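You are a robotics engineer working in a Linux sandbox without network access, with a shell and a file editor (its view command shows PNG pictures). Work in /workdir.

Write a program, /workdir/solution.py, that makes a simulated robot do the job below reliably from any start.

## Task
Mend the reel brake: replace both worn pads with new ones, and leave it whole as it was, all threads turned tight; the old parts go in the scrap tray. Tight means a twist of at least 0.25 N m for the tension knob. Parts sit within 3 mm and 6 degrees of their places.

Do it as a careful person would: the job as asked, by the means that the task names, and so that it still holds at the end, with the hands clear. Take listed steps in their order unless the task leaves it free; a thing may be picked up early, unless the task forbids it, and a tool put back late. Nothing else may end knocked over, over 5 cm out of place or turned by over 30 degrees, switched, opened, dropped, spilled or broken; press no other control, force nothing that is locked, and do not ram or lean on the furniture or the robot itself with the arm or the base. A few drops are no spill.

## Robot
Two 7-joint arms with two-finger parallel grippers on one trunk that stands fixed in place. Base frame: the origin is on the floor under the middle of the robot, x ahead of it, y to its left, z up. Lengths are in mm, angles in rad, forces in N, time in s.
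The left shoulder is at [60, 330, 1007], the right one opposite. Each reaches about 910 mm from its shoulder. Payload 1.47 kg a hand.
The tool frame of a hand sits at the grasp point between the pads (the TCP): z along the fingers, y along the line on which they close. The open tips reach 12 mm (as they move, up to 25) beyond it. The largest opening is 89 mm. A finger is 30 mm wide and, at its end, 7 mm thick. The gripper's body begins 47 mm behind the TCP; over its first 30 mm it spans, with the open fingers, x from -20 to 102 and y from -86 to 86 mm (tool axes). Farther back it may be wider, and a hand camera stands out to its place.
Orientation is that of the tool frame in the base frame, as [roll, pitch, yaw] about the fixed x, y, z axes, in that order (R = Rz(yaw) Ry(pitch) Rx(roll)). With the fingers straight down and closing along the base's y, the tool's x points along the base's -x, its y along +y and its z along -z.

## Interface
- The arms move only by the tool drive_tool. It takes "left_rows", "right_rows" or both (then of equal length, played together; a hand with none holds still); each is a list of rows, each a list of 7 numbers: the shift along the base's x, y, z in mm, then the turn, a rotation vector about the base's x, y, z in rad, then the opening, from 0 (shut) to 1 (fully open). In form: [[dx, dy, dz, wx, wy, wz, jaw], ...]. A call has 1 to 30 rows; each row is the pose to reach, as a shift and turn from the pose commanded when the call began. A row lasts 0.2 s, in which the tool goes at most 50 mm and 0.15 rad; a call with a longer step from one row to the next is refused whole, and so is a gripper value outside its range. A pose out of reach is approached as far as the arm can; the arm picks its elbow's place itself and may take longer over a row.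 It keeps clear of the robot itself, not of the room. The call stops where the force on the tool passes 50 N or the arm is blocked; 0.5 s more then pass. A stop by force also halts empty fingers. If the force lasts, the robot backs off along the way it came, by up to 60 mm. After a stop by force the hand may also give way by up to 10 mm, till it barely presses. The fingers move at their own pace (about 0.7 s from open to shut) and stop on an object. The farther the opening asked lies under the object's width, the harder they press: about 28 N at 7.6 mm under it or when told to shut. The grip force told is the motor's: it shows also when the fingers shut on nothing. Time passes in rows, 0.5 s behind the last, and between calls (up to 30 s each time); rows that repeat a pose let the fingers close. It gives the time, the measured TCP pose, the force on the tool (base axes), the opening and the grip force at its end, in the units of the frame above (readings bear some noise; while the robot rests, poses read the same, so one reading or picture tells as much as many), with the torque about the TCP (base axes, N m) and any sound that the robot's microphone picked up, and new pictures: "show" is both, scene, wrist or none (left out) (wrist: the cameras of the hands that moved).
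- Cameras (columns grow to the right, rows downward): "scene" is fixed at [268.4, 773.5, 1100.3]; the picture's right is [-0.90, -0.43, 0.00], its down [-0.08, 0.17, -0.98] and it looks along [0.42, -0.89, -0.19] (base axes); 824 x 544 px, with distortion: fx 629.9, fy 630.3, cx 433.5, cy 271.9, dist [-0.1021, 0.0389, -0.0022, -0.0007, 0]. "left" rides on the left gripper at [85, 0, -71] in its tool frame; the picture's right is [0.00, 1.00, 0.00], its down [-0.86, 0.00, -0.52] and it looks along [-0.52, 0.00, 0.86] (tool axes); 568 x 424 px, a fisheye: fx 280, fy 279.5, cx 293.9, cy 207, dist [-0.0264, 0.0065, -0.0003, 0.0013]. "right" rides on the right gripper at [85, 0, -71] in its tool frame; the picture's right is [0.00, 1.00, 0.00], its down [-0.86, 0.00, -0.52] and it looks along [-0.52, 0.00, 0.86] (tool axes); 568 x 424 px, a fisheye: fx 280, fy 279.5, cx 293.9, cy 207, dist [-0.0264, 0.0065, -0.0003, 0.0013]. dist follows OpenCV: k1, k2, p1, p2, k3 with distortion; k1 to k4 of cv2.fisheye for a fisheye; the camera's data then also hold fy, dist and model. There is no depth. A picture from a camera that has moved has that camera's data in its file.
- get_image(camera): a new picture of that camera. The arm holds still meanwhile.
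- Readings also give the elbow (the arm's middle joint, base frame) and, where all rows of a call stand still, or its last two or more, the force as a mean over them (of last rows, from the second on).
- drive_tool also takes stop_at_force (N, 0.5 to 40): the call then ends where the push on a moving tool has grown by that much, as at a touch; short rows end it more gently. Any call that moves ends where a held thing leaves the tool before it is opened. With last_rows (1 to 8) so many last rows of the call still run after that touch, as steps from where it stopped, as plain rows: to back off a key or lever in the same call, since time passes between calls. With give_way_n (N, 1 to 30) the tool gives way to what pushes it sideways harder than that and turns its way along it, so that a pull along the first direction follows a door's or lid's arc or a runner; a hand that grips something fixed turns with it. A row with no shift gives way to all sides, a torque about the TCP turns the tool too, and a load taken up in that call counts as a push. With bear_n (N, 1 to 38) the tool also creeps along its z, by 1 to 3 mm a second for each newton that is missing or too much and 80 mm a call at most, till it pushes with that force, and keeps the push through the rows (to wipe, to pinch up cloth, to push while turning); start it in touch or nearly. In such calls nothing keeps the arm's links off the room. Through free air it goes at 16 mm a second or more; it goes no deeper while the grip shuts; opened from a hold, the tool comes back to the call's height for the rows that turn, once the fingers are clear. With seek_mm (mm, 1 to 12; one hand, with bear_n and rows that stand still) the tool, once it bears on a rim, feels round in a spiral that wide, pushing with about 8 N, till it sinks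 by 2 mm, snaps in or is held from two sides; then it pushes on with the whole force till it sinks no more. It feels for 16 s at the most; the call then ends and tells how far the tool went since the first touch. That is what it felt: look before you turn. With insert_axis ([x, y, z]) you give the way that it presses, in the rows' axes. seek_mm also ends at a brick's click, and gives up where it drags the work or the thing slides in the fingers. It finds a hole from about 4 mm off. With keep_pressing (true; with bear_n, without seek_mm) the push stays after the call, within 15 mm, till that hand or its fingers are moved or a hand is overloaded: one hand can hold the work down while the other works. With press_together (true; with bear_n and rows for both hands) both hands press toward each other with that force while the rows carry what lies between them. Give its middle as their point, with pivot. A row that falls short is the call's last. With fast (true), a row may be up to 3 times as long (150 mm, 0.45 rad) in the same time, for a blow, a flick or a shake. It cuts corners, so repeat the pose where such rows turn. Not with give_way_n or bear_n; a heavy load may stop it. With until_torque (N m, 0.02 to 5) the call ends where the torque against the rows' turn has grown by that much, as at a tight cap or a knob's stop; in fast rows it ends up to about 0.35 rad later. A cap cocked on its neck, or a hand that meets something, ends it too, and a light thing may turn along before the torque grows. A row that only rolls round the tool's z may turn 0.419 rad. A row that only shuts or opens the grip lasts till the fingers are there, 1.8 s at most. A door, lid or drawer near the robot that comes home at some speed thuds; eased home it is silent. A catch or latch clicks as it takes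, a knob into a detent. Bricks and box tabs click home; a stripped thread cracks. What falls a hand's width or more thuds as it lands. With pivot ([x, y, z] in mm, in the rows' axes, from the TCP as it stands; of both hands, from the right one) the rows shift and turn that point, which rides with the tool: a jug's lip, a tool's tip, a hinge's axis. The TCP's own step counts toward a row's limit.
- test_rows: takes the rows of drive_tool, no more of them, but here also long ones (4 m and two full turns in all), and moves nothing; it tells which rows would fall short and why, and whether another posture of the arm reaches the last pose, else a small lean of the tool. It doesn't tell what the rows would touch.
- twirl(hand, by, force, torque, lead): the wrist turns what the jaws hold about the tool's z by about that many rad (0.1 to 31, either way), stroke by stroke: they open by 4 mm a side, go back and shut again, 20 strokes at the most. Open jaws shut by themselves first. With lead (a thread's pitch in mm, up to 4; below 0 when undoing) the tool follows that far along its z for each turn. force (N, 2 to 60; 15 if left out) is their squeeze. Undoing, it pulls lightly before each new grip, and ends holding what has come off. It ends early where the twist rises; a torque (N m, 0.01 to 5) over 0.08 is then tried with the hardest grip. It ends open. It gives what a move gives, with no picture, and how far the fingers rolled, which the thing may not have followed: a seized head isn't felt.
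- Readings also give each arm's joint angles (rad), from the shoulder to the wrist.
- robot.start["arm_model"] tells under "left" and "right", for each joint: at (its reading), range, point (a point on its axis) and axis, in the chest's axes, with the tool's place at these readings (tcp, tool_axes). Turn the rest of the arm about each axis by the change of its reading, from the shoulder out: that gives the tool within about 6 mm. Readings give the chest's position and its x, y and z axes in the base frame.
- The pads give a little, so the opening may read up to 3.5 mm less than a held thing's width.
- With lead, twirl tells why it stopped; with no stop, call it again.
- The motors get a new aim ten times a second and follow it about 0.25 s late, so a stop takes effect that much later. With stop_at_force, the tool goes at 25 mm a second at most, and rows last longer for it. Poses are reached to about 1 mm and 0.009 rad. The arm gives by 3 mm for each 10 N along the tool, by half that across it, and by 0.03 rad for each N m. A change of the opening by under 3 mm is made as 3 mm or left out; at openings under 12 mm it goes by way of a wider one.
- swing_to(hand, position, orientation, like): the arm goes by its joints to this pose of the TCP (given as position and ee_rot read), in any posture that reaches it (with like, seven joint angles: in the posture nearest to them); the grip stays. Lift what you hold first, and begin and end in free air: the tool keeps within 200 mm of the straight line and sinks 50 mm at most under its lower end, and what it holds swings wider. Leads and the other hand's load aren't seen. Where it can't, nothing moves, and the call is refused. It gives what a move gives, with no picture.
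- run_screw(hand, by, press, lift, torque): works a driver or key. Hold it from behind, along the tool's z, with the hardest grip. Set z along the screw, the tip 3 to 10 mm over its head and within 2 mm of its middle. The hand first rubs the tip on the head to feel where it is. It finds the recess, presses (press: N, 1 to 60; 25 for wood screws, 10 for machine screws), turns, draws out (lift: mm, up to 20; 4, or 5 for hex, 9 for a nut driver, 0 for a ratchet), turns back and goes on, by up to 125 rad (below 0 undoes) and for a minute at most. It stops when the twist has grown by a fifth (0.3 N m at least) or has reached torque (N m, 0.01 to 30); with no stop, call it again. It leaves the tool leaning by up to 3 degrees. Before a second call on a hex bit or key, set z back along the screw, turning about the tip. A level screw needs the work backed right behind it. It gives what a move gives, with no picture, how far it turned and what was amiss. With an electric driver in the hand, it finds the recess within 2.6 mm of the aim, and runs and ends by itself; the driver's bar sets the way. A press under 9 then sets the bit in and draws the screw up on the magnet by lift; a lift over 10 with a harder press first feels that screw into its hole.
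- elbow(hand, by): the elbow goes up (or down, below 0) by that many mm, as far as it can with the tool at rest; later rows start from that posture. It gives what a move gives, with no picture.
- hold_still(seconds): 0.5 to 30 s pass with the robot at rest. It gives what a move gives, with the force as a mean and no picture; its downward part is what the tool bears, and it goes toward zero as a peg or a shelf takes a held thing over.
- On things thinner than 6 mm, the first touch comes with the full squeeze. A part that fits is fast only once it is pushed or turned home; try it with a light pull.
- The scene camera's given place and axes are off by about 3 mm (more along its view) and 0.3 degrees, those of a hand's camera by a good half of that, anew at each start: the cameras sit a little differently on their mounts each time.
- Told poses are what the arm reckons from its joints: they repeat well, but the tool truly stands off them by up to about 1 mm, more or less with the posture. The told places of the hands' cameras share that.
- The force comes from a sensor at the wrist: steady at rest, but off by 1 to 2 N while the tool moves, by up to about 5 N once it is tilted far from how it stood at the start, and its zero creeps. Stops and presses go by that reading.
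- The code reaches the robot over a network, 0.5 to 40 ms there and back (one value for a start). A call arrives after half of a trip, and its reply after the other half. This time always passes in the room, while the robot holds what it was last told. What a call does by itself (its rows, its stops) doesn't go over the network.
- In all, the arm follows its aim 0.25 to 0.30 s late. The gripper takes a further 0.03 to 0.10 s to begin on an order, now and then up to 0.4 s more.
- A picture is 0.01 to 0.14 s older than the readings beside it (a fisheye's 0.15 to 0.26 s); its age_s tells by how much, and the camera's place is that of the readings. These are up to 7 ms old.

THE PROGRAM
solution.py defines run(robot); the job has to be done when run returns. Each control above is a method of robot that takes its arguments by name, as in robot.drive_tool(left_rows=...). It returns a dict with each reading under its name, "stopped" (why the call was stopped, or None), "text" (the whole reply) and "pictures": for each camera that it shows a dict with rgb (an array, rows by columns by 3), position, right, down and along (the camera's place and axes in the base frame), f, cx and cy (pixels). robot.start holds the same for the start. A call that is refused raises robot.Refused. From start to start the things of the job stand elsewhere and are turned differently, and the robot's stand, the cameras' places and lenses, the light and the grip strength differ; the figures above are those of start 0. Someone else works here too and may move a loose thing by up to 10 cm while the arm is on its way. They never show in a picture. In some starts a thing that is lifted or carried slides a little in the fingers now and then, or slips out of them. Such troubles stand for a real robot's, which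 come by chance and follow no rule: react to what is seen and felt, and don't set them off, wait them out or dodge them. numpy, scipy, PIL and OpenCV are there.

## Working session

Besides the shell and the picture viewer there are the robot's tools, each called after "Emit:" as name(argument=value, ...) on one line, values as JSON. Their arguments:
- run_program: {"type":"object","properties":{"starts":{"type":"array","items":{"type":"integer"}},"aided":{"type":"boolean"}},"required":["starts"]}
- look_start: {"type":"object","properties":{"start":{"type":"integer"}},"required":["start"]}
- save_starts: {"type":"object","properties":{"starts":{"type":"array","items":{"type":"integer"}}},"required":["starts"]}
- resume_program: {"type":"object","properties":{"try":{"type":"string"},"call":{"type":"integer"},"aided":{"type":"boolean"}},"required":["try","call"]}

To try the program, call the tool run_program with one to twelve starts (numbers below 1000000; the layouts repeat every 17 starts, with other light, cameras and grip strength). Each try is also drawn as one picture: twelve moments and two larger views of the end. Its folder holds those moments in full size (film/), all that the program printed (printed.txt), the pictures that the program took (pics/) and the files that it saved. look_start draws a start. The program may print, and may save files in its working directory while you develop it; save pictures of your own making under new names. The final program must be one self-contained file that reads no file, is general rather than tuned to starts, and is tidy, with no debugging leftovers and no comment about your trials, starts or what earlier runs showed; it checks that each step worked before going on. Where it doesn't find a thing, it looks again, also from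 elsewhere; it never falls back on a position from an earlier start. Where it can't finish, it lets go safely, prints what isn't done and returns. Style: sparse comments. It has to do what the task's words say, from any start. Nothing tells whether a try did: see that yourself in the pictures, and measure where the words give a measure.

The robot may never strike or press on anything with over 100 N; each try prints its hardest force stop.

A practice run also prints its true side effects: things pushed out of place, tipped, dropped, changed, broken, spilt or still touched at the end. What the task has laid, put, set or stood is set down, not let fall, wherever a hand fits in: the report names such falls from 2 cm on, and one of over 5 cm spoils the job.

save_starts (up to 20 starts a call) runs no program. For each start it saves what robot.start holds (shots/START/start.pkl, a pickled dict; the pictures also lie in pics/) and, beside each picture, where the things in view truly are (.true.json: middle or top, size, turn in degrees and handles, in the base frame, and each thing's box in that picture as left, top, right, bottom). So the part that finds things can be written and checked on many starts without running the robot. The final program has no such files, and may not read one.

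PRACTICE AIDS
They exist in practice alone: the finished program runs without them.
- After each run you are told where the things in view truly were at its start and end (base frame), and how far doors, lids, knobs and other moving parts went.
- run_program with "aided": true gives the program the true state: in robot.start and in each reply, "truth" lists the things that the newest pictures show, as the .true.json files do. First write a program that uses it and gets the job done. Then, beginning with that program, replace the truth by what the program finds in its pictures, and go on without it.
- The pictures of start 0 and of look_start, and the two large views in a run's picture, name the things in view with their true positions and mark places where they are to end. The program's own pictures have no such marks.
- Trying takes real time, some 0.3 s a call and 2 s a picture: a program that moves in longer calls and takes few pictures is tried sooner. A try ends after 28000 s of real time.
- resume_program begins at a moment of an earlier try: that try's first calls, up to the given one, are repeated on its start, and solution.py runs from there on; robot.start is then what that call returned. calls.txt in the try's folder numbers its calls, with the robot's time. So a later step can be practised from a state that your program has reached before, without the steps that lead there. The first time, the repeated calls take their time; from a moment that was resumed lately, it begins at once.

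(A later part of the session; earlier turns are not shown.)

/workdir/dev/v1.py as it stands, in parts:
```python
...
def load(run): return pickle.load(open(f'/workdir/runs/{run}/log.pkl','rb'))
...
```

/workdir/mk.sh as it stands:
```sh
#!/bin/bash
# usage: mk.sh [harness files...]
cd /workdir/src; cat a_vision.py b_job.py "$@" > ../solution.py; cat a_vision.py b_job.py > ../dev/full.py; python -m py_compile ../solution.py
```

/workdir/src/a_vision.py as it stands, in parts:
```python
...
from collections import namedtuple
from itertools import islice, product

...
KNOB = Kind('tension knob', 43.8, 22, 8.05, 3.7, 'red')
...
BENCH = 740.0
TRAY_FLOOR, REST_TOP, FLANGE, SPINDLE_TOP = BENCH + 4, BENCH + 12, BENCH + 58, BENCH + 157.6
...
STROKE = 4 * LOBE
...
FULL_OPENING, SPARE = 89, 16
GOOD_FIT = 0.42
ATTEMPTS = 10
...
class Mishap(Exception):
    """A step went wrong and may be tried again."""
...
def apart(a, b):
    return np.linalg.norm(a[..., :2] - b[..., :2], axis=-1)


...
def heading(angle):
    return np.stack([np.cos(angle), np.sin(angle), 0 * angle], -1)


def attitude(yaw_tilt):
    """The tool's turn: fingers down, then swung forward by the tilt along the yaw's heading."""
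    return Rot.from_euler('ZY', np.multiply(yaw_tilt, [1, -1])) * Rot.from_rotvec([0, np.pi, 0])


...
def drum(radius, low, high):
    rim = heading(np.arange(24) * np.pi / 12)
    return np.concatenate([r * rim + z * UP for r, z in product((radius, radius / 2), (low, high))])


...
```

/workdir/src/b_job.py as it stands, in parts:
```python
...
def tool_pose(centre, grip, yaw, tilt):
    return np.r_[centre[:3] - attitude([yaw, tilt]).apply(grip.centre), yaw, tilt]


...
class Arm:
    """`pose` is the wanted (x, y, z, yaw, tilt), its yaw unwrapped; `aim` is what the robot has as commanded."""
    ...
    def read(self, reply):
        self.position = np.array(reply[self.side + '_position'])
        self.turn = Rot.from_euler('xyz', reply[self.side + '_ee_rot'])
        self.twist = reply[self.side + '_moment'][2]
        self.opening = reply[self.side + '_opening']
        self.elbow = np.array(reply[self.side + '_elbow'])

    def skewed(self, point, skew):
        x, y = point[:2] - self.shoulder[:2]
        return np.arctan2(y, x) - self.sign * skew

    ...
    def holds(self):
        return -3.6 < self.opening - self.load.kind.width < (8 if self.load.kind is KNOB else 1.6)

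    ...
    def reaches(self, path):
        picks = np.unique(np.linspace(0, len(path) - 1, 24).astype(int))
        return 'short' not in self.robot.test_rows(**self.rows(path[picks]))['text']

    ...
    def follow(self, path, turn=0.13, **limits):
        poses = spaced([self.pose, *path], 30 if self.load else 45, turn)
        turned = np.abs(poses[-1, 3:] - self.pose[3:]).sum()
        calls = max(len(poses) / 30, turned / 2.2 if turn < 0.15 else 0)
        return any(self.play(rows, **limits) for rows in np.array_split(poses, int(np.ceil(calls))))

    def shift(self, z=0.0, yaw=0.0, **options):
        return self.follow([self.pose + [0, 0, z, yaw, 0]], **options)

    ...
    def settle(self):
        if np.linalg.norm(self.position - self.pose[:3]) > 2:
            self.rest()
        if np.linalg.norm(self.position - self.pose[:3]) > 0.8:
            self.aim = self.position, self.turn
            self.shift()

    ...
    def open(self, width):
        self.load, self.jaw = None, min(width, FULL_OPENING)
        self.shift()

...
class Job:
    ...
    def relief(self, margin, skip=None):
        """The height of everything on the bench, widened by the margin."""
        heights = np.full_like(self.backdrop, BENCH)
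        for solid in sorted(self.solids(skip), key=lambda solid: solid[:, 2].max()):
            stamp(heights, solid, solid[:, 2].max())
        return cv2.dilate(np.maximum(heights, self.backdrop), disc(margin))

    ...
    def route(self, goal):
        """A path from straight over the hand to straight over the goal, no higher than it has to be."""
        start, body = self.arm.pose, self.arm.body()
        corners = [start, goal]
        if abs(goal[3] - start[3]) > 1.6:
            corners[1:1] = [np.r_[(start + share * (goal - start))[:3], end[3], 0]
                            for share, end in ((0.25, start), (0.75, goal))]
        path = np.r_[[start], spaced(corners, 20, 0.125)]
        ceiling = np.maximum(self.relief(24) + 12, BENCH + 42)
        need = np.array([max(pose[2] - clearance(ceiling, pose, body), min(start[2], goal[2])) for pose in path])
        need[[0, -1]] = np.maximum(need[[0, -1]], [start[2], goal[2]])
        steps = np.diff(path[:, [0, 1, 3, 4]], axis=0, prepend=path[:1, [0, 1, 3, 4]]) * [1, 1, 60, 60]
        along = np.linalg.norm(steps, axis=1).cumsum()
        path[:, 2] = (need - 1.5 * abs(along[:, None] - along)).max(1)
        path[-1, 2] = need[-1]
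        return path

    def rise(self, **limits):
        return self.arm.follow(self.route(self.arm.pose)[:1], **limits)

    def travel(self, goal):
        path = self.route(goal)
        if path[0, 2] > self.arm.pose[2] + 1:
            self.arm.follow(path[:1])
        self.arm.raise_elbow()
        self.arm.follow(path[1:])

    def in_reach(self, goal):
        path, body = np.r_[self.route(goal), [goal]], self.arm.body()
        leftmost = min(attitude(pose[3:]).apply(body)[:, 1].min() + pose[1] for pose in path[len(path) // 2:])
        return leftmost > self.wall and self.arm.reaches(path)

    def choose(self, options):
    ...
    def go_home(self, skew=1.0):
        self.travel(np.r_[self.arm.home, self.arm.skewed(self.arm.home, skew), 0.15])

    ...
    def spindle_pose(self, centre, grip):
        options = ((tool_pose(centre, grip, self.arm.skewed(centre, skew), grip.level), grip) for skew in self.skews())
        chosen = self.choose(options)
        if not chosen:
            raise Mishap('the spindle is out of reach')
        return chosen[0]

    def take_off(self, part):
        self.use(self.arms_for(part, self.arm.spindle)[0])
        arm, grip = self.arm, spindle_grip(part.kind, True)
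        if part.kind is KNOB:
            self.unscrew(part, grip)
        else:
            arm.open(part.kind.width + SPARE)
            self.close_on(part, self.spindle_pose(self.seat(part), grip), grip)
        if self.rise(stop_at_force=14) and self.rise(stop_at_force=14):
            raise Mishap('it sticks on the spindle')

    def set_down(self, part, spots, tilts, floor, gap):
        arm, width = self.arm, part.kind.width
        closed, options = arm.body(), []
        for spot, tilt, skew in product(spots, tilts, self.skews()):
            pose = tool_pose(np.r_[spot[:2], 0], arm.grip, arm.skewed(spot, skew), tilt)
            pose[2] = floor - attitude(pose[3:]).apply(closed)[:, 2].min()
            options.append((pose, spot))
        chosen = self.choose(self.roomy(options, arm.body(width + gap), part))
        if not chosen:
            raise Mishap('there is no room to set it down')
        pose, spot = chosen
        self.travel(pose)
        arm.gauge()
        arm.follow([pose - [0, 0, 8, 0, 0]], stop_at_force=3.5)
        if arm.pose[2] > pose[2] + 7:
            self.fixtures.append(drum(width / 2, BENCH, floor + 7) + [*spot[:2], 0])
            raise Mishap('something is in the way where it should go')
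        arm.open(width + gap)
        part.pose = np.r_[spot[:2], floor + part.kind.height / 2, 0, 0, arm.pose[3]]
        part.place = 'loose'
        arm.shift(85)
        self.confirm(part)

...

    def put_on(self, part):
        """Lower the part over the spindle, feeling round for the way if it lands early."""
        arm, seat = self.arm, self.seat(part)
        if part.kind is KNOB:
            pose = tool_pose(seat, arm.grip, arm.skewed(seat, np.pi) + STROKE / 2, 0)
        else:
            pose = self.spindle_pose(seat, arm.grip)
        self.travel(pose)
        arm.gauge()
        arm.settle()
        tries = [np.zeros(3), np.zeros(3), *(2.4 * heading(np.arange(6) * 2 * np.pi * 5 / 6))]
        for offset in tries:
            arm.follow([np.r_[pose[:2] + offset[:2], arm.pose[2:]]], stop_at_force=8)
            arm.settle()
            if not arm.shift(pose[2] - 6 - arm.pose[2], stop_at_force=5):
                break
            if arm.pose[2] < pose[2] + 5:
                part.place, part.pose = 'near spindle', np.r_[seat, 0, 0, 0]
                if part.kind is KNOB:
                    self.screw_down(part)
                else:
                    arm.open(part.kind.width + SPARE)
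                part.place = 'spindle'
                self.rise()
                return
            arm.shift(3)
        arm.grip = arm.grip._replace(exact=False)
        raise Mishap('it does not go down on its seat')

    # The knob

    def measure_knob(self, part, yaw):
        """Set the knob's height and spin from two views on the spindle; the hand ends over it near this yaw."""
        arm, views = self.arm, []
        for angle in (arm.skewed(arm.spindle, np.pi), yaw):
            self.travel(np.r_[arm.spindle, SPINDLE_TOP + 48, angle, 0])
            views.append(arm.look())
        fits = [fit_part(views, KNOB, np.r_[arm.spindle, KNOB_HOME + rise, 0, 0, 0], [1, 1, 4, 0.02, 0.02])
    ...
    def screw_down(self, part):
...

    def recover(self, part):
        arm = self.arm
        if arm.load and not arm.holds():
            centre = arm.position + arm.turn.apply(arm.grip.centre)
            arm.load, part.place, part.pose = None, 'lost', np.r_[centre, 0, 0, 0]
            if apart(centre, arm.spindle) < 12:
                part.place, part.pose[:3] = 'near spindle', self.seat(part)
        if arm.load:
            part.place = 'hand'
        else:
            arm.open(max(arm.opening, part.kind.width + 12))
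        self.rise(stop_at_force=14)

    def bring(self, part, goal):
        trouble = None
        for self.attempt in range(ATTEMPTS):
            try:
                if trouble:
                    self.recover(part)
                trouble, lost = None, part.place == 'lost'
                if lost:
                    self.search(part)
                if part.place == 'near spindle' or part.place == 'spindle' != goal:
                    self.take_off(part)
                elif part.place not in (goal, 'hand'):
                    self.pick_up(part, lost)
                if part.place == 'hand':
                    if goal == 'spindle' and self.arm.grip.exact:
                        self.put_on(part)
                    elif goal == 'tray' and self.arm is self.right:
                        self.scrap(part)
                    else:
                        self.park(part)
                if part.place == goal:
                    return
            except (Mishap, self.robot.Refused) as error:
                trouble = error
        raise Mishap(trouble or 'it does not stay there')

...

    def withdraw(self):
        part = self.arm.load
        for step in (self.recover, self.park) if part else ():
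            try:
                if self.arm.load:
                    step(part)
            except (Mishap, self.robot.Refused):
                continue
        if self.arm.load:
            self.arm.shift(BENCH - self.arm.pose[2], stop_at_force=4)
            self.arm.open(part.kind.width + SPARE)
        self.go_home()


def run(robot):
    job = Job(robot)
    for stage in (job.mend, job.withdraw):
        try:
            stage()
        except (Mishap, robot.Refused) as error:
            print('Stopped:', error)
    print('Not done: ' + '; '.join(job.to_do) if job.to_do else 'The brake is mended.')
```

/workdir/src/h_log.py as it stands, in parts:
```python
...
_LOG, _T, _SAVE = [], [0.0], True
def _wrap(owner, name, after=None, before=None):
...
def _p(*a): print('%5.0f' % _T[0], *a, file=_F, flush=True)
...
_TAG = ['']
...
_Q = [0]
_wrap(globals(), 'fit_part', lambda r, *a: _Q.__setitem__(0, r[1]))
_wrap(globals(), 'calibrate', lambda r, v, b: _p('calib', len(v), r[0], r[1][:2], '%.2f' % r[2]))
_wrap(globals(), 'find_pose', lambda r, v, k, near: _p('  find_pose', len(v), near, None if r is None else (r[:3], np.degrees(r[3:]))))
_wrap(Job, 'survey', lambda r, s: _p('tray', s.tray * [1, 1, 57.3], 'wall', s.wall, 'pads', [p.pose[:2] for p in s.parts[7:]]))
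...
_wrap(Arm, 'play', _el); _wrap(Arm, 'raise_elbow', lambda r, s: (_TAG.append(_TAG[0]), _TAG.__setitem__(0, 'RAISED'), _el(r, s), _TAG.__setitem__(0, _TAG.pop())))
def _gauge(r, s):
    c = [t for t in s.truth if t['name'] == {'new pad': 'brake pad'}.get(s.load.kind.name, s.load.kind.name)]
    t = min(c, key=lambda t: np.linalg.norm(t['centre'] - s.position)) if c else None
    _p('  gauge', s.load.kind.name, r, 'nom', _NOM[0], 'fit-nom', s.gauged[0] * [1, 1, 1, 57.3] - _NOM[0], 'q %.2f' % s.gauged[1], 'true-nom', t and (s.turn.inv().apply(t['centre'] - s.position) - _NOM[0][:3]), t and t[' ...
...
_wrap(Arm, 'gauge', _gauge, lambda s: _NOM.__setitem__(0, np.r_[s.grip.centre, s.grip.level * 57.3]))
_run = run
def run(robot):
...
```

```bash
cd /workdir && cp dev/b_job_v1.py src/b_job.py && python - <<'E'
s=open('src/b_job.py').read()
def rep(a,b):
    global s
    assert s.count(a)==1,(s.count(a),a)
    s=s.replace(a,b)
rep('''        ceiling = np.maximum(self.relief(24) + 12, BENCH + 42)
''','''        ceiling = np.maximum(self.relief(24), BENCH + 30) + (20 if self.arm.load else 12)
''')
rep('''    def rise(self, **limits):
        return self.arm.follow(self.route(self.arm.pose)[:1], **limits)
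''','''    def rise(self):
        """Lift the hand clear; False if something holds it back."""
        return not all(self.arm.follow(self.route(self.arm.pose)[:1], stop_at_force=14) for _ in range(3))
''')
rep('''        if self.rise(stop_at_force=14) and self.rise(stop_at_force=14):
''','''        if not self.rise():
''')
rep('''        if arm.pose[2] > pose[2] + 7:
''','''        if arm.pose[2] > pose[2] + 17:  # more than a slide in the fingers explains
''')
rep("drum(width / 2, BENCH, floor + 7)","drum(width / 2, BENCH, floor + 17)")
a=s.index('    def put_on(self, part):'); b=s.index('    # The knob')
s=s[:a]+'''    def thread(self, pose, depth):
        """Get the held part over the spindle's tip, feeling round for the way if it lands on it."""
        arm = self.arm
        for offset in (np.zeros(3), np.zeros(3), *(2.4 * heading(np.arange(6) * 2 * np.pi * 5 / 6))):
            arm.follow([np.r_[pose[:2] + offset[:2], arm.pose[2:]]], stop_at_force=8)
            arm.settle()
            arm.shift(pose[2] + depth - 9 - arm.pose[2], stop_at_force=5)
            if arm.pose[2] < pose[2] + depth - 6:
                return True
            arm.shift(3)
        return False

    def lower(self, pose):
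        """Slide the part down the spindle, on which it may rub; True if it lands at the right height."""
        arm = self.arm
        for _ in range(4):
            if arm.pose[2] < pose[2] + 7 or not arm.shift(pose[2] + 6 - arm.pose[2], stop_at_force=10):
                return arm.shift(pose[2] - 7 - arm.pose[2], stop_at_force=5)
        return False

    def put_on(self, part):
        arm, seat = self.arm, self.seat(part)
        if part.kind is KNOB:
            pose = tool_pose(seat, arm.grip, arm.skewed(seat, np.pi) + STROKE / 2, 0)
        else:
            pose = self.spindle_pose(seat, arm.grip)
        self.travel(pose)
        arm.settle()
        if not (self.thread(pose, SPINDLE_TOP - seat[2] + part.kind.height / 2) and self.lower(pose)):
            arm.grip = arm.grip._replace(exact=False)
            raise Mishap('it does not go down on its seat')
        part.place, part.pose = 'near spindle', np.r_[seat, 0, 0, 0]
        if part.kind is KNOB:
            self.screw_down(part)
        else:
            arm.open(part.kind.width + SPARE)
        part.place = 'spindle'
        self.rise()

'''+s[b:]
a=s.index('    def recover(self, part):'); b=s.index('    def bring(self')
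s=s[:a]+'''    def recover(self, part):
        """Get the hand clear, with the part if it is still held and comes along."""
        arm = self.arm
        if arm.load and arm.holds() and self.rise():
            part.place = 'hand'
            return
        if arm.load:
            part.place, part.pose = 'lost', np.r_[arm.position + arm.turn.apply(arm.grip.centre), 0, 0, 0]
            if apart(part.pose, arm.spindle) < 12:
                part.place, part.pose[:3] = 'near spindle', self.seat(part)
        arm.open(max(arm.opening, part.kind.width + SPARE))
        self.rise()

'''+s[b:]
a=s.index('    def withdraw(self):'); b=s.index('def run(robot)')
s=s[:a]+'''    def withdraw(self):
        """Set down what is still held and take the hand away."""
        arm, part = self.arm, self.arm.load
        for step in (self.recover, self.park, self.recover):
            with suppress(Mishap, self.robot.Refused):
                if arm.load:
                    step(part)
        if arm.load:
            arm.shift(BENCH - arm.pose[2], stop_at_force=4)
        if arm.load or arm.jaw == 0:
            arm.open(FULL_OPENING - SPARE)
        self.go_home()


'''+s[b:]
rep('''        leftmost = min(attitude(pose[3:]).apply(body)[:, 1].min() + pose[1] for pose in path[len(path) // 2:])
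        return leftmost > self.wall and self.arm.reaches(path)
''','''        rightmost = min(attitude(pose[3:]).apply(body)[:, 1].min() + pose[1] for pose in path[len(path) // 2:])
        return rightmost > self.wall and self.arm.reaches(path)
''')
open('src/b_job.py','w').write(s)
s=open('src/a_vision.py').read()
rep("from itertools import","from contextlib import suppress\nfrom itertools import")
rep("GOOD_FIT = 0.42","GOOD_FIT = 0.4")
open('src/a_vision.py','w').write(s)
s=open('src/h_log.py').read()
a=s.index('def _gauge'); b=s.index('_run = run')
s=s[:a]+s[b:]
rep("_p('  find_pose', len(v), near, None if r is None else (r[:3], np.degrees(r[3:]))))","_p('  find_pose', k.name, len(v), near, None if r is None else (r[:3], np.degrees(r[3:5])), 'q %.2f' % max(_QS, default=0), 'true', _near(k, near)), lambda *a: _QS.clear())")
rep("_wrap(globals(), 'fit_part', lambda r, *a: _Q.__setitem__(0, r[1]))","""_QS, _ALL = [], {}
_wrap(globals(), 'fit_part', lambda r, *a: (_Q.__setitem__(0, r[1]), _QS.append(r[1])))
def _near(k, near):
    c = [t for e in _LOG[-3:] for t in e['truth'] or [] if t['name'] == {'new pad': 'brake pad'}.get(k.name, k.name)]
    t = min(c, key=lambda t: apart(np.array(t['centre']), near)) if c else None
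    return t and (np.array(t['centre']), t['tilt'])""")
open('src/h_log.py','w').write(s)
E
cat > src/h_drop.py <<'E'
# deliberate drops
_RNG = [None]; _DROPS = [0]; _P_DROP, _MAX_DROPS, _SALT = 0.16, 5, 1
_rows, _travel = Arm.rows, Job.travel
_ARMED = [False]
def _travel2(s, goal):
    if _RNG[0] is None: _RNG[0] = np.random.default_rng([int(abs(s.robot.start['left_position'][0] * 10 + s.robot.start['right_position'][1] * 1000)), _SALT])
    _ARMED[0] = bool(s.arm.load) and _DROPS[0] < _MAX_DROPS and _RNG[0].random() < _P_DROP * 2
    if not _ARMED[0]: return _travel(s, goal)
    path = s.route(goal)
    if path[0, 2] > s.arm.pose[2] + 1: s.arm.follow(path[:1])
    u = _RNG[0].random(); u = u * u if _TAG[0] in ('park', 'scrap') else 1 - u * u
    k = int(np.clip(round(u * len(path)), 2, len(path)))
    s.arm.follow(path[1:k]); _DROPS[0] += 1
    _p('!! DROP', s.arm.load.kind.name, _TAG[0], (s.arm.position + s.arm.turn.apply(s.arm.grip.centre)))
    s.arm.jaw = s.arm.load.kind.width + 12; s.arm.shift()
Job.travel = _travel2
E
./mk.sh h_log.py h_drop.py
```

```text
(no output)
```

Emit:
run_program(starts=[0,1,2,3,5,6,7,9,10,13,15,16], aided=true)

```text
start 0: the program ran to its end; ended at 610 s after 421 calls; force stops 0; side effects: brake worn was dropped, not set down; picture: runs/019_start0/film.png
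truly, at the start (base frame, mm): brake pad middle [559.0, 165.0, 755.0], turned -72.0 degrees; brake disc middle [680.0, 80.0, 811.0], turned -90.0 degrees; brake pad middle [648.0, 195.0, 755.0], turned -72.0 degrees; pressure plate middle [680.0, 80.0, 829.0], turned -90.0 degrees; coil spring middle [680.0, 80.0, 850.0], turned -90.0 degrees; spring collar middle [680.0, 80.0, 870.0], turned -90.0 degrees; tension knob middle [680.0, 80.0, 886.0], turned -90.0 degrees; worn pad middle [680.0, 80.0, 801.0], turned -90.0 degrees; worn pad middle [680.0, 80.0, 821.0], turned -90.0 degrees; scrap tray top [694.0, -178.0, 744.0], turned -62.0 degrees
truly, at the end (base frame, mm): brake pad middle [559.0, 165.0, 755.0], turned -71.0 degrees; brake disc middle [680.0, 80.0, 811.0], turned -90.0 degrees; brake pad middle [649.0, 200.0, 755.0], turned -76.0 degrees; pressure plate middle [738.0, 373.0, 745.0], turned -78.0 degrees; coil spring middle [653.0, 404.0, 756.0], turned -61.0 degrees; spring collar middle [556.0, 334.0, 744.0], turned 72.0 degrees; tension knob middle [687.0, 285.0, 751.0], turned -55.0 degrees; worn pad middle [680.0, 80.0, 801.0], turned -90.0 degrees; worn pad middle [522.0, -306.0, 743.0], turned -92.0 degrees; scrap tray top [694.0, -178.0, 744.0], turned -62.0 degrees; pad rest middle [604.0, 181.0, 746.0], turned -71.0 degrees; scrap tray middle [694.0, -178.0, 755.0], turned -62.0 degrees
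Stopped: stopped in row 2 (right hand): the arm was blocked (forearm on something outside); the commanded pose is now the measured one
Not done: worn pad to the tray; brake disc to the bench; worn pad to the tray; new pad to the spindle; brake disc to the spindle; new pad to the spindle; pressure plate to the spindle; coil spring to the spindle; spring collar to the spindle; tension knob to the spindle

start 1: the program ran to its end; ended at 897 s after 575 calls; force stops 0; side effects: brake knob on the floor; picture: runs/019_start1/film.png
truly, at the start (base frame, mm): brake pad middle [506.0, 250.0, 755.0], turned -118.0 degrees; brake disc middle [630.0, 30.0, 811.0], turned -90.0 degrees; brake pad middle [588.0, 205.0, 755.0], turned -118.0 degrees; pressure plate middle [630.0, 30.0, 829.0], turned -90.0 degrees; coil spring middle [630.0, 30.0, 850.0], turned -90.0 degrees; spring collar middle [630.0, 30.0, 870.0], turned -90.0 degrees; tension knob middle [630.0, 30.0, 886.0], turned -90.0 degrees; worn pad middle [630.0, 30.0, 801.0], turned -90.0 degrees; worn pad middle [630.0, 30.0, 821.0], turned -90.0 degrees; scrap tray top [519.0, -201.0, 744.0], turned -63.0 degrees
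truly, at the end (base frame, mm): brake pad middle [630.0, 30.0, 801.0], turned -100.0 degrees; brake disc middle [630.0, 30.0, 811.0], turned -91.0 degrees; brake pad middle [631.0, 30.0, 821.0], turned -133.0 degrees; pressure plate middle [630.0, 30.0, 829.0], turned -91.0 degrees; coil spring middle [630.0, 31.0, 850.0], turned -91.0 degrees; spring collar middle [630.0, 30.0, 870.0], turned -91.0 degrees; tension knob middle [254.0, -485.0, 11.0], turned 54.0 degrees; worn pad middle [547.0, -185.0, 747.0], turned -127.0 degrees; worn pad middle [487.0, -217.0, 747.0], turned -88.0 degrees; scrap tray top [519.0, -200.0, 744.0], turned -63.0 degrees; scrap tray middle [519.0, -200.0, 755.0], turned -63.0 degrees; pad rest middle [547.0, 228.0, 746.0], turned -118.0 degrees
Stopped: it is nowhere to be seen
Not done: tension knob to the spindle

start 2: the program ran to its end; ended at 804 s after 510 calls; force stops 0; side effects: none; picture: runs/019_start2/film.png
truly, at the start (base frame, mm): brake pad middle [519.0, 210.0, 755.0], turned -70.0 degrees; brake disc middle [580.0, 30.0, 811.0], turned -90.0 degrees; brake pad middle [607.0, 242.0, 755.0], turned -70.0 degrees; pressure plate middle [580.0, 30.0, 829.0], turned -90.0 degrees; coil spring middle [580.0, 30.0, 850.0], turned -90.0 degrees; spring collar middle [580.0, 30.0, 870.0], turned -90.0 degrees; tension knob middle [580.0, 30.0, 886.0], turned -90.0 degrees; worn pad middle [580.0, 30.0, 801.0], turned -90.0 degrees; worn pad middle [580.0, 30.0, 821.0], turned -90.0 degrees; scrap tray top [667.0, -252.0, 744.0], turned -100.0 degrees
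truly, at the end (base frame, mm): brake pad middle [580.0, 30.0, 821.0], turned -97.0 degrees; brake disc middle [580.0, 30.0, 811.0], turned -91.0 degrees; brake pad middle [580.0, 30.0, 801.0], turned -92.0 degrees; pressure plate middle [580.0, 30.0, 829.0], turned -105.0 degrees; coil spring middle [579.0, 31.0, 850.0], turned -91.0 degrees; spring collar middle [580.0, 30.0, 870.0], turned -92.0 degrees; tension knob middle [580.0, 30.0, 886.0], turned -152.0 degrees; worn pad middle [687.0, -257.0, 747.0], turned -33.0 degrees; worn pad middle [632.0, -243.0, 747.0], turned -139.0 degrees; scrap tray top [668.0, -251.0, 744.0], turned -101.0 degrees; pad rest middle [563.0, 226.0, 746.0], turned -70.0 degrees; scrap tray middle [668.0, -251.0, 755.0], turned -101.0 degrees
The brake is mended.

start 3: the program ran to its end; ended at 475 s after 307 calls; force stops 0; side effects: brake knob on the floor; picture: runs/019_start3/film.png
truly, at the start (base frame, mm): brake pad middle [563.0, 198.0, 755.0], turned -106.0 degrees; brake disc middle [630.0, 30.0, 811.0], turned -90.0 degrees; brake pad middle [654.0, 172.0, 755.0], turned -106.0 degrees; pressure plate middle [630.0, 30.0, 829.0], turned -90.0 degrees; coil spring middle [630.0, 30.0, 850.0], turned -90.0 degrees; spring collar middle [630.0, 30.0, 870.0], turned -90.0 degrees; tension knob middle [630.0, 30.0, 886.0], turned -90.0 degrees; worn pad middle [630.0, 30.0, 801.0], turned -90.0 degrees; worn pad middle [630.0, 30.0, 821.0], turned -90.0 degrees; scrap tray top [534.0, -250.0, 744.0], turned -75.0 degrees; pad rest middle [608.0, 185.0, 746.0], turned -106.0 degrees
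truly, at the end (base frame, mm): brake pad middle [563.0, 198.0, 755.0], turned -106.0 degrees; brake disc middle [630.0, 30.0, 811.0], turned -90.0 degrees; brake pad middle [654.0, 172.0, 755.0], turned -106.0 degrees; pressure plate middle [630.0, 30.0, 829.0], turned -90.0 degrees; coil spring middle [630.0, 30.0, 850.0], turned -90.0 degrees; spring collar middle [630.0, 30.0, 870.0], turned -90.0 degrees; tension knob middle [252.0, 84.0, 11.0], turned 145.0 degrees; worn pad middle [630.0, 30.0, 801.0], turned -90.0 degrees; worn pad middle [630.0, 30.0, 821.0], turned -90.0 degrees; scrap tray top [534.0, -250.0, 744.0], turned -75.0 degrees; scrap tray middle [534.0, -250.0, 755.0], turned -75.0 degrees; pad rest middle [608.0, 185.0, 746.0], turned -106.0 degrees
Stopped: it is nowhere to be seen
Not done: tension knob to the bench; spring collar to the bench; coil spring to the bench; pressure plate to the bench; worn pad to the tray; brake disc to the bench; worn pad to the tray; new pad to the spindle; brake disc to the spindle; new pad to the spindle; pressure plate to the spindle; coil spring to the spindle; spring collar to the spindle; tension knob to the spindle

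start 5: the program ran to its end; ended at 53 s after 31 calls; force stops 0; side effects: none; picture: runs/019_start5/film.png
truly, at the start (base frame, mm): brake pad middle [532.0, 169.0, 755.0], turned -58.0 degrees; brake disc middle [630.0, 80.0, 811.0], turned -90.0 degrees; brake pad middle [612.0, 219.0, 755.0], turned -58.0 degrees; pressure plate middle [630.0, 80.0, 829.0], turned -90.0 degrees; coil spring middle [630.0, 80.0, 850.0], turned -90.0 degrees; spring collar middle [630.0, 80.0, 870.0], turned -90.0 degrees; tension knob middle [630.0, 80.0, 886.0], turned -90.0 degrees; worn pad middle [630.0, 80.0, 801.0], turned -90.0 degrees; worn pad middle [630.0, 80.0, 821.0], turned -90.0 degrees; scrap tray top [607.0, -221.0, 744.0], turned -109.0 degrees
truly, at the end (base frame, mm): brake pad middle [532.0, 169.0, 755.0], turned -58.0 degrees; brake disc middle [630.0, 80.0, 811.0], turned -90.0 degrees; brake pad middle [612.0, 219.0, 755.0], turned -58.0 degrees; pressure plate middle [630.0, 80.0, 829.0], turned -90.0 degrees; coil spring middle [630.0, 80.0, 850.0], turned -90.0 degrees; spring collar middle [630.0, 80.0, 870.0], turned -90.0 degrees; tension knob middle [630.0, 80.0, 886.0], turned -90.0 degrees; worn pad middle [630.0, 80.0, 801.0], turned -90.0 degrees; worn pad middle [630.0, 80.0, 821.0], turned -90.0 degrees; scrap tray top [607.0, -221.0, 744.0], turned -109.0 degrees; scrap tray middle [607.0, -221.0, 755.0], turned -109.0 degrees; pad rest middle [572.0, 194.0, 746.0], turned -58.0 degrees
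Stopped: stopped in row 17 (right hand): the arm was blocked (forearm on something outside); the commanded pose is now the measured one
Stopped: stopped in row 2 (right hand): the arm was blocked (forearm on something outside); the commanded pose is now the measured one
Not done: find the brake, the new pads and the tray

start 6: the program ran to its end; ended at 900 s after 564 calls; force stops 0; side effects: none; picture: runs/019_start6/film.png
truly, at the start (base frame, mm): brake pad middle [595.0, 158.0, 755.0], turned -80.0 degrees; brake disc middle [630.0, -20.0, 811.0], turned -90.0 degrees; brake pad middle [688.0, 175.0, 755.0], turned -80.0 degrees; pressure plate middle [630.0, -20.0, 829.0], turned -90.0 degrees; coil spring middle [630.0, -20.0, 850.0], turned -90.0 degrees; spring collar middle [630.0, -20.0, 870.0], turned -90.0 degrees; tension knob middle [630.0, -20.0, 886.0], turned -90.0 degrees; worn pad middle [630.0, -20.0, 801.0], turned -90.0 degrees; worn pad middle [630.0, -20.0, 821.0], turned -90.0 degrees; scrap tray top [508.0, -333.0, 744.0], turned -97.0 degrees
truly, at the end (base frame, mm): brake pad middle [630.0, -20.0, 821.0], turned -95.0 degrees; brake disc middle [630.0, -20.0, 811.0], turned -91.0 degrees; brake pad middle [630.0, -20.0, 801.0], turned -97.0 degrees; pressure plate middle [630.0, -20.0, 829.0], turned -96.0 degrees; coil spring middle [631.0, -19.0, 850.0], turned -91.0 degrees; spring collar middle [630.0, -20.0, 870.0], turned -23.0 degrees; tension knob middle [630.0, -20.0, 886.0], turned 145.0 degrees; worn pad middle [475.0, -330.0, 747.0], turned -130.0 degrees; worn pad middle [549.0, -339.0, 747.0], turned -56.0 degrees; scrap tray top [515.0, -328.0, 744.0], turned -97.0 degrees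; scrap tray middle [515.0, -328.0, 755.0], turned -97.0 degrees; pad rest middle [642.0, 166.0, 746.0], turned -80.0 degrees
The brake is mended.

start 7: the program ran to its end; ended at 796 s after 502 calls; force stops 1, the hardest at 50 N; side effects: none; picture: runs/019_start7/film.png
truly, at the start (base frame, mm): brake pad middle [569.0, 146.0, 755.0], turned -89.0 degrees; brake disc middle [580.0, 30.0, 811.0], turned -90.0 degrees; brake pad middle [663.0, 147.0, 755.0], turned -89.0 degrees; pressure plate middle [580.0, 30.0, 829.0], turned -90.0 degrees; coil spring middle [580.0, 30.0, 850.0], turned -90.0 degrees; spring collar middle [580.0, 30.0, 870.0], turned -90.0 degrees; tension knob middle [580.0, 30.0, 886.0], turned -90.0 degrees; worn pad middle [580.0, 30.0, 801.0], turned -90.0 degrees; worn pad middle [580.0, 30.0, 821.0], turned -90.0 degrees; scrap tray top [462.0, -226.0, 744.0], turned -91.0 degrees; scrap tray middle [462.0, -226.0, 755.0], turned -91.0 degrees
truly, at the end (base frame, mm): brake pad middle [580.0, 30.0, 801.0], turned -98.0 degrees; brake disc middle [580.0, 30.0, 811.0], turned -105.0 degrees; brake pad middle [580.0, 30.0, 821.0], turned -108.0 degrees; pressure plate middle [580.0, 30.0, 829.0], turned -95.0 degrees; coil spring middle [580.0, 30.0, 850.0], turned -91.0 degrees; spring collar middle [580.0, 30.0, 870.0], turned -92.0 degrees; tension knob middle [580.0, 30.0, 886.0], turned -152.0 degrees; worn pad middle [496.0, -223.0, 747.0], turned -50.0 degrees; worn pad middle [425.0, -222.0, 747.0], turned -121.0 degrees; scrap tray top [461.0, -224.0, 744.0], turned -91.0 degrees; scrap tray middle [461.0, -224.0, 755.0], turned -91.0 degrees; pad rest middle [615.0, 146.0, 746.0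], turned -89.0 degrees
The brake is mended.

start 9: the program ran to its end; ended at 588 s after 406 calls; force stops 0; side effects: none; picture: runs/019_start9/film.png
truly, at the start (base frame, mm): brake pad middle [515.0, 232.0, 755.0], turned -115.0 degrees; brake disc middle [580.0, -20.0, 811.0], turned -90.0 degrees; brake pad middle [600.0, 193.0, 755.0], turned -115.0 degrees; pressure plate middle [580.0, -20.0, 829.0], turned -90.0 degrees; coil spring middle [580.0, -20.0, 850.0], turned -90.0 degrees; spring collar middle [580.0, -20.0, 870.0], turned -90.0 degrees; tension knob middle [580.0, -20.0, 886.0], turned -90.0 degrees; worn pad middle [580.0, -20.0, 801.0], turned -90.0 degrees; worn pad middle [580.0, -20.0, 821.0], turned -90.0 degrees; scrap tray top [526.0, -231.0, 744.0], turned -126.0 degrees; scrap tray middle [526.0, -231.0, 755.0], turned -126.0 degrees; pad rest middle [558.0, 212.0, 746.0], turned -115.0 degrees
truly, at the end (base frame, mm): brake disc middle [580.0, -20.0, 811.0], turned -90.0 degrees; brake pad middle [600.0, 193.0, 755.0], turned -115.0 degrees; pressure plate middle [738.0, 278.0, 745.0], turned -61.0 degrees; coil spring middle [435.0, 88.0, 756.0], turned -89.0 degrees; spring collar middle [364.0, -11.0, 744.0], turned -91.0 degrees; tension knob middle [694.0, -159.0, 751.0], turned -114.0 degrees; worn pad middle [580.0, -20.0, 801.0], turned -90.0 degrees; worn pad middle [514.0, -174.0, 762.0], turned -44.0 degrees; scrap tray top [526.0, -231.0, 744.0], turned -126.0 degrees; scrap tray middle [526.0, -231.0, 755.0], turned -126.0 degrees; pad rest middle [558.0, 212.0, 746.0], turned -115.0 degrees
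Stopped: the fingers cannot get at it
Not done: worn pad to the tray; brake disc to the bench; worn pad to the tray; new pad to the spindle; brake disc to the spindle; new pad to the spindle; pressure plate to the spindle; coil spring to the spindle; spring collar to the spindle; tension knob to the spindle

start 10: the program ran to its end; ended at 994 s after 636 calls; force stops 0; side effects: none; picture: runs/019_start10/film.png
truly, at the start (base frame, mm): brake pad middle [560.0, 132.0, 755.0], turned -87.0 degrees; brake disc middle [630.0, 30.0, 811.0], turned -90.0 degrees; brake pad middle [654.0, 138.0, 755.0], turned -87.0 degrees; pressure plate middle [630.0, 30.0, 829.0], turned -90.0 degrees; coil spring middle [630.0, 30.0, 850.0], turned -90.0 degrees; spring collar middle [630.0, 30.0, 870.0], turned -90.0 degrees; tension knob middle [630.0, 30.0, 886.0], turned -90.0 degrees; worn pad middle [630.0, 30.0, 801.0], turned -90.0 degrees; worn pad middle [630.0, 30.0, 821.0], turned -90.0 degrees; scrap tray top [514.0, -214.0, 744.0], turned -65.0 degrees
truly, at the end (base frame, mm): brake pad middle [630.0, 30.0, 821.0], turned -75.0 degrees; brake disc middle [630.0, 30.0, 811.0], turned -92.0 degrees; brake pad middle [631.0, 30.0, 801.0], turned -95.0 degrees; pressure plate middle [630.0, 30.0, 829.0], turned -94.0 degrees; coil spring middle [629.0, 29.0, 850.0], turned -84.0 degrees; spring collar middle [630.0, 30.0, 870.0], turned -92.0 degrees; tension knob middle [630.0, 30.0, 886.0], turned -28.0 degrees; worn pad middle [546.0, -200.0, 747.0], turned -130.0 degrees; worn pad middle [487.0, -227.0, 747.0], turned 33.0 degrees; scrap tray top [514.0, -214.0, 744.0], turned -65.0 degrees; scrap tray middle [514.0,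 -214.0, 755.0], turned -65.0 degrees; pad rest middle [608.0, 134.0, 746.0], turned -86.0 degrees
The brake is mended.

start 13: the program ran to its end; ended at 1106 s after 710 calls; force stops 0; side effects: brake worn on the floor; brake worn was dropped, not set down; picture: runs/019_start13/film.png
truly, at the start (base frame, mm): brake pad middle [636.0, 195.0, 755.0], turned -63.0 degrees; brake disc middle [680.0, -20.0, 811.0], turned -90.0 degrees; brake pad middle [719.0, 238.0, 755.0], turned -63.0 degrees; pressure plate middle [680.0, -20.0, 829.0], turned -90.0 degrees; coil spring middle [680.0, -20.0, 850.0], turned -90.0 degrees; spring collar middle [680.0, -20.0, 870.0], turned -90.0 degrees; tension knob middle [680.0, -20.0, 886.0], turned -90.0 degrees; worn pad middle [680.0, -20.0, 801.0], turned -90.0 degrees; worn pad middle [680.0, -20.0, 821.0], turned -90.0 degrees; scrap tray top [601.0, -360.0, 744.0], turned -65.0 degrees
truly, at the end (base frame, mm): brake pad middle [636.0, 195.0, 755.0], turned -63.0 degrees; brake disc middle [680.0, -20.0, 811.0], turned -90.0 degrees; brake pad middle [719.0, 238.0, 755.0], turned -63.0 degrees; pressure plate middle [601.0, 355.0, 745.0], turned -59.0 degrees; coil spring middle [521.0, -52.0, 756.0], turned -179.0 degrees; spring collar middle [527.0, 67.0, 744.0], turned -90.0 degrees; tension knob middle [610.0, -177.0, 751.0], turned -111.0 degrees; worn pad middle [680.0, -20.0, 801.0], turned -90.0 degrees; worn pad middle [50.0, -277.0, 3.0], turned 2.0 degrees; scrap tray top [601.0, -360.0, 744.0], turned -65.0 degrees; scrap tray middle [601.0, -360.0, 755.0], turned -65.0 degrees; pad rest middle [678.0, 216.0, 746.0], turned -63.0 degrees
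Stopped: the fingers did not shut on it
Not done: worn pad to the tray; brake disc to the bench; worn pad to the tray; new pad to the spindle; brake disc to the spindle; new pad to the spindle; pressure plate to the spindle; coil spring to the spindle; spring collar to the spindle; tension knob to the spindle

start 15: the program ran to its end; ended at 573 s after 400 calls; force stops 0; side effects: pressed on wallx- with the arm or base; picture: runs/019_start15/film.png
truly, at the start (base frame, mm): brake pad middle [564.0, 212.0, 755.0], turned -93.0 degrees; brake disc middle [580.0, 80.0, 811.0], turned -90.0 degrees; brake pad middle [658.0, 208.0, 755.0], turned -93.0 degrees; pressure plate middle [580.0, 80.0, 829.0], turned -90.0 degrees; coil spring middle [580.0, 80.0, 850.0], turned -90.0 degrees; spring collar middle [580.0, 80.0, 870.0], turned -90.0 degrees; tension knob middle [580.0, 80.0, 886.0], turned -90.0 degrees; worn pad middle [580.0, 80.0, 801.0], turned -90.0 degrees; worn pad middle [580.0, 80.0, 821.0], turned -90.0 degrees; scrap tray top [555.0, -203.0, 744.0], turned -127.0 degrees; pad rest middle [611.0, 210.0, 746.0], turned -93.0 degrees
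truly, at the end (base frame, mm): brake pad middle [564.0, 212.0, 755.0], turned -92.0 degrees; brake disc middle [580.0, 80.0, 811.0], turned -90.0 degrees; brake pad middle [658.0, 208.0, 755.0], turned -93.0 degrees; pressure plate middle [738.0, 360.0, 745.0], turned -62.0 degrees; coil spring middle [420.0, 120.0, 756.0], turned -95.0 degrees; spring collar middle [480.0, 306.0, 744.0], turned -143.0 degrees; tension knob middle [614.0, 367.0, 751.0], turned -166.0 degrees; worn pad middle [580.0, 80.0, 801.0], turned -90.0 degrees; worn pad middle [542.0, -185.0, 747.0], turned 52.0 degrees; scrap tray top [563.0, -190.0, 744.0], turned -118.0 degrees; scrap tray middle [563.0, -190.0, 755.0], turned -118.0 degrees; pad rest middle [611.0, 210.0, 746.0], turned -93.0 degrees
Stopped: stopped in row 5 (right hand): the arm was blocked (forearm on something outside); the commanded pose is now the measured one
Not done: worn pad to the tray; brake disc to the bench; worn pad to the tray; new pad to the spindle; brake disc to the spindle; new pad to the spindle; pressure plate to the spindle; coil spring to the spindle; spring collar to the spindle; tension knob to the spindle

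start 16: the program ran to its end; ended at 1306 s after 898 calls; force stops 0; side effects: brake worn was dropped, not set down; picture: runs/019_start16/film.png
truly, at the start (base frame, mm): brake pad middle [427.0, 229.0, 755.0], turned -66.0 degrees; brake disc middle [580.0, 80.0, 811.0], turned -90.0 degrees; brake pad middle [512.0, 268.0, 755.0], turned -66.0 degrees; pressure plate middle [580.0, 80.0, 829.0], turned -90.0 degrees; coil spring middle [580.0, 80.0, 850.0], turned -90.0 degrees; spring collar middle [580.0, 80.0, 870.0], turned -90.0 degrees; tension knob middle [580.0, 80.0, 886.0], turned -90.0 degrees; worn pad middle [580.0, 80.0, 801.0], turned -90.0 degrees; worn pad middle [580.0, 80.0, 821.0], turned -90.0 degrees; scrap tray top [580.0, -255.0, 744.0], turned -85.0 degrees; pad rest middle [469.0, 249.0, 746.0], turned -66.0 degrees
truly, at the end (base frame, mm): brake pad middle [580.0, 80.0, 821.0], turned -76.0 degrees; brake disc middle [580.0, 80.0, 811.0], turned -91.0 degrees; brake pad middle [580.0, 80.0, 801.0], turned -84.0 degrees; pressure plate middle [580.0, 80.0, 829.0], turned -59.0 degrees; coil spring middle [581.0, 81.0, 850.0], turned -90.0 degrees; spring collar middle [580.0, 80.0, 870.0], turned -91.0 degrees; tension knob middle [631.0, 276.0, 751.0], turned -146.0 degrees; worn pad middle [608.0, -263.0, 747.0], turned 144.0 degrees; worn pad middle [542.0, -280.0, 747.0], turned -93.0 degrees; scrap tray top [579.0, -254.0, 744.0], turned -85.0 degrees; scrap tray middle [579.0, -254.0, 755.0], turned -85.0 degrees; pad rest middle [469.0, 249.0, 746.0], turned -66.0 degrees
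Stopped: it does not stay there
Not done: tension knob to the spindle
```

```bash
cd /workdir; cut -c1-200 runs/019_start5/log.txt; cat runs/019_start5/calls.txt | tail -16 | tr '\n' ';'; echo; for r in 0 15; do echo == $r; sed -n '/DROP worn/,$p' runs/019_start$r/log.txt | sed 's/  */ /g' | cut -c1-190 | head -32; done
```

```text
   40 calib 4 [ 1.2  0.5  2.  -2.  -1.5 -0. ] [629.3  80.3] 0.83
   52 !! MISHAP survey stopped in row 17 (right hand): the arm was blocked (forearm on something outside); the commanded pose is now the measured one 
   53 !! MISHAP withdraw stopped in row 2 (right hand): the arm was blocked (forearm on something outside); the commanded pose is now the measured one 
   53 end
16 25.3 s test_rows;17 27.3 s drive_tool;18 28.3 s hold_still;19 28.3 s get_image;20 28.4 s test_rows;21 33.0 s drive_tool;22 34.1 s hold_still;23 34.1 s get_image;24 34.1 s test_rows;25 38.5 s drive_tool;26 39.6 s hold_still;27 39.6 s get_image;28 43.9 s drive_tool;29 47.9 s drive_tool;30 51.9 s drive_tool;31 52.9 s drive_tool;
== 0
 323 !! DROP worn pad scrap [675.3 -7.2 872.1]
 324 !! TEXT ['heard: thud']
 324 !! MISHAP scrap it slipped out of the fingers 
 342 find_pose worn pad 3 [ 426. -110.] None q 0.02 true (array([677., -11., 743.]), 0)
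 359 find_pose worn pad 3 [426. -60.] None q 0.10 true (array([677., -11., 743.]), 0)
 386 find_pose worn pad 3 [674. -14.] (array([676.3, -9.9, 740.9]), array([0., 0.])) q 0.81 true (array([677., -11., 743.]), 0)
 386 found loose err [-0.7 1.1 -2.1] tilt 0
 402 !! off pick_up right [676.3 -9.9 761.2 1.6 0. ] e [1. 1. 3.2] f [0. 0.6 5.2] {}
 402 !! MISHAP pick_up the fingers did not shut on it 
 404 !! off recover right [676.3 -9.9 761.2 1.6 0. ] e [0.9 0.7 3.5] f [-0.3 0.1 1.1] {}
 418 find_pose worn pad 2 [768. -36.] (array([769.4, -33.7, 743. ]), array([0., 0.])) q 0.92 true (array([770., -34., 743.]), 0)
 418 found bench err [-0.6 0.3 0. ] tilt 0
 429 grip r worn pad o 56.0 rel 25.0 tilt 0.3 level 0.30 f [-0.1 0.1 3.5]
 435 !! DROP worn pad find_tray [ 521. -304.7 969.3]
 436 !! TEXT ['heard: thud']
 436 !! MISHAP find_tray it slipped out of the fingers 
 459 find_pose worn pad 3 [ 426. -300.] None q 0.24 true (array([ 522., -306., 743.]), 0)
 492 find_pose worn pad 3 [426. 94.] None q 0.11 true (array([680., 80., 801.]), 0)
 517 find_pose worn pad 3 [428. 370.] None q 0.33 true (array([680., 80., 801.]), 0)
 547 find_pose worn pad 3 [ 426. -174.] None q 0.07 true (array([ 522., -306., 743.]), 0)
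 569 find_pose worn pad 3 [426. 16.] None q 0.11 true (array([680., 80., 801.]), 0)
 569 !! MISHAP search it is nowhere to be seen 
 588 !! MISHAP take_off the fingers did not shut on it 
 601 !! MISHAP search stopped in row 5 (right hand): the arm was blocked (forearm on something outside); the commanded pose is now the measured one 
 602 !! MISHAP recover stopped in row 1 (right hand): the arm was blocked (forearm on something outside); the commanded pose is now the measured one 
 603 !! off recover right [ 465.4 -329.9 996.9 1.1 0. ] e [ 1. 7.4 -4.3] f [-0.3 0.1 1.4] {}
 604 !! off recover right [ 465.4 -329.9 996.9 1.1 0. ] e [ 0.8 7.4 -4.5] f [-0.2 0.1 1.3] {'stop_at_force': 14}
 605 !! MISHAP search stopped in row 2 (right hand): the arm was blocked (forearm on something outside); the commanded pose is now the measured one 
 606 !! MISHAP recover stopped in row 1 (right hand): the arm was blocked (forearm on something outside); the commanded pose is now the measured one 
 607 !! off recover right [ 465.4 -329.9 997. 1.1 0. ] e [ 0.7 6.5 -3.9] f [-0.4 -0.3 1.3] {}
 608 !! off recover right [ 465.4 -329.9 997. 1.1 0. ] e [ 0.8 6.2 -3.9] f [-0.2 -0.1 1.6] {'stop_at_force': 14}
 608 !! MISHAP search stopped in row 2 (right hand): the arm was blocked (forearm on something outside); the commanded pose is now the measured one 
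== 15
 413 !! DROP worn pad scrap [ 535.8 -134.1 798.5]
 414 !! MISHAP scrap it slipped out of the fingers 
 431 find_pose worn pad 3 [ 540. -128.] (array([ 537.1, -135.7, 762.5]), array([ 29.7, -24.2])) q 0.58 true (array([ 537., -137., 763.]), 37)
 431 found loose err [ 0.1 1.3 -0.5] tilt 37
 452 grip r worn pad o 57.4 rel 29.0 tilt 0.63 level -0.04 f [-0.2 0.2 -0.2]
 453 !! MISHAP find_tray it slipped out of the fingers 
 471 !! MISHAP search stopped in row 8 (right hand): the arm was blocked (forearm on something outside); the commanded pose is now the measured one 
 489 !! MISHAP search stopped in row 11 (right hand): the arm was blocked (forearm on something outside); the commanded pose is now the measured one 
 502 !! MISHAP search stopped in row 11 (right hand): the arm was blocked (forearm on something outside); the commanded pose is now the measured one 
 516 !! MISHAP search stopped in row 12 (right hand): the arm was blocked (forearm on something outside); the commanded pose is now the measured one 
 530 !! MISHAP search stopped in row 11 (right hand): the arm was blocked (forearm on something outside); the commanded pose is now the measured one 
 543 !! MISHAP search stopped in row 10 (right hand): the arm was blocked (forearm on something outside); the commanded pose is now the measured one 
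 557 !! MISHAP search stopped in row 10 (right hand): the arm was blocked (forearm on something outside); the commanded pose is now the measured one 
 569 !! MISHAP search stopped in row 5 (right hand): the arm was blocked (forearm on something outside); the commanded pose is now the measured one 
 569 !! MISHAP search stopped in row 5 (right hand): the arm was blocked (forearm on something outside); the commanded pose is now the measured one 
 573 end
```

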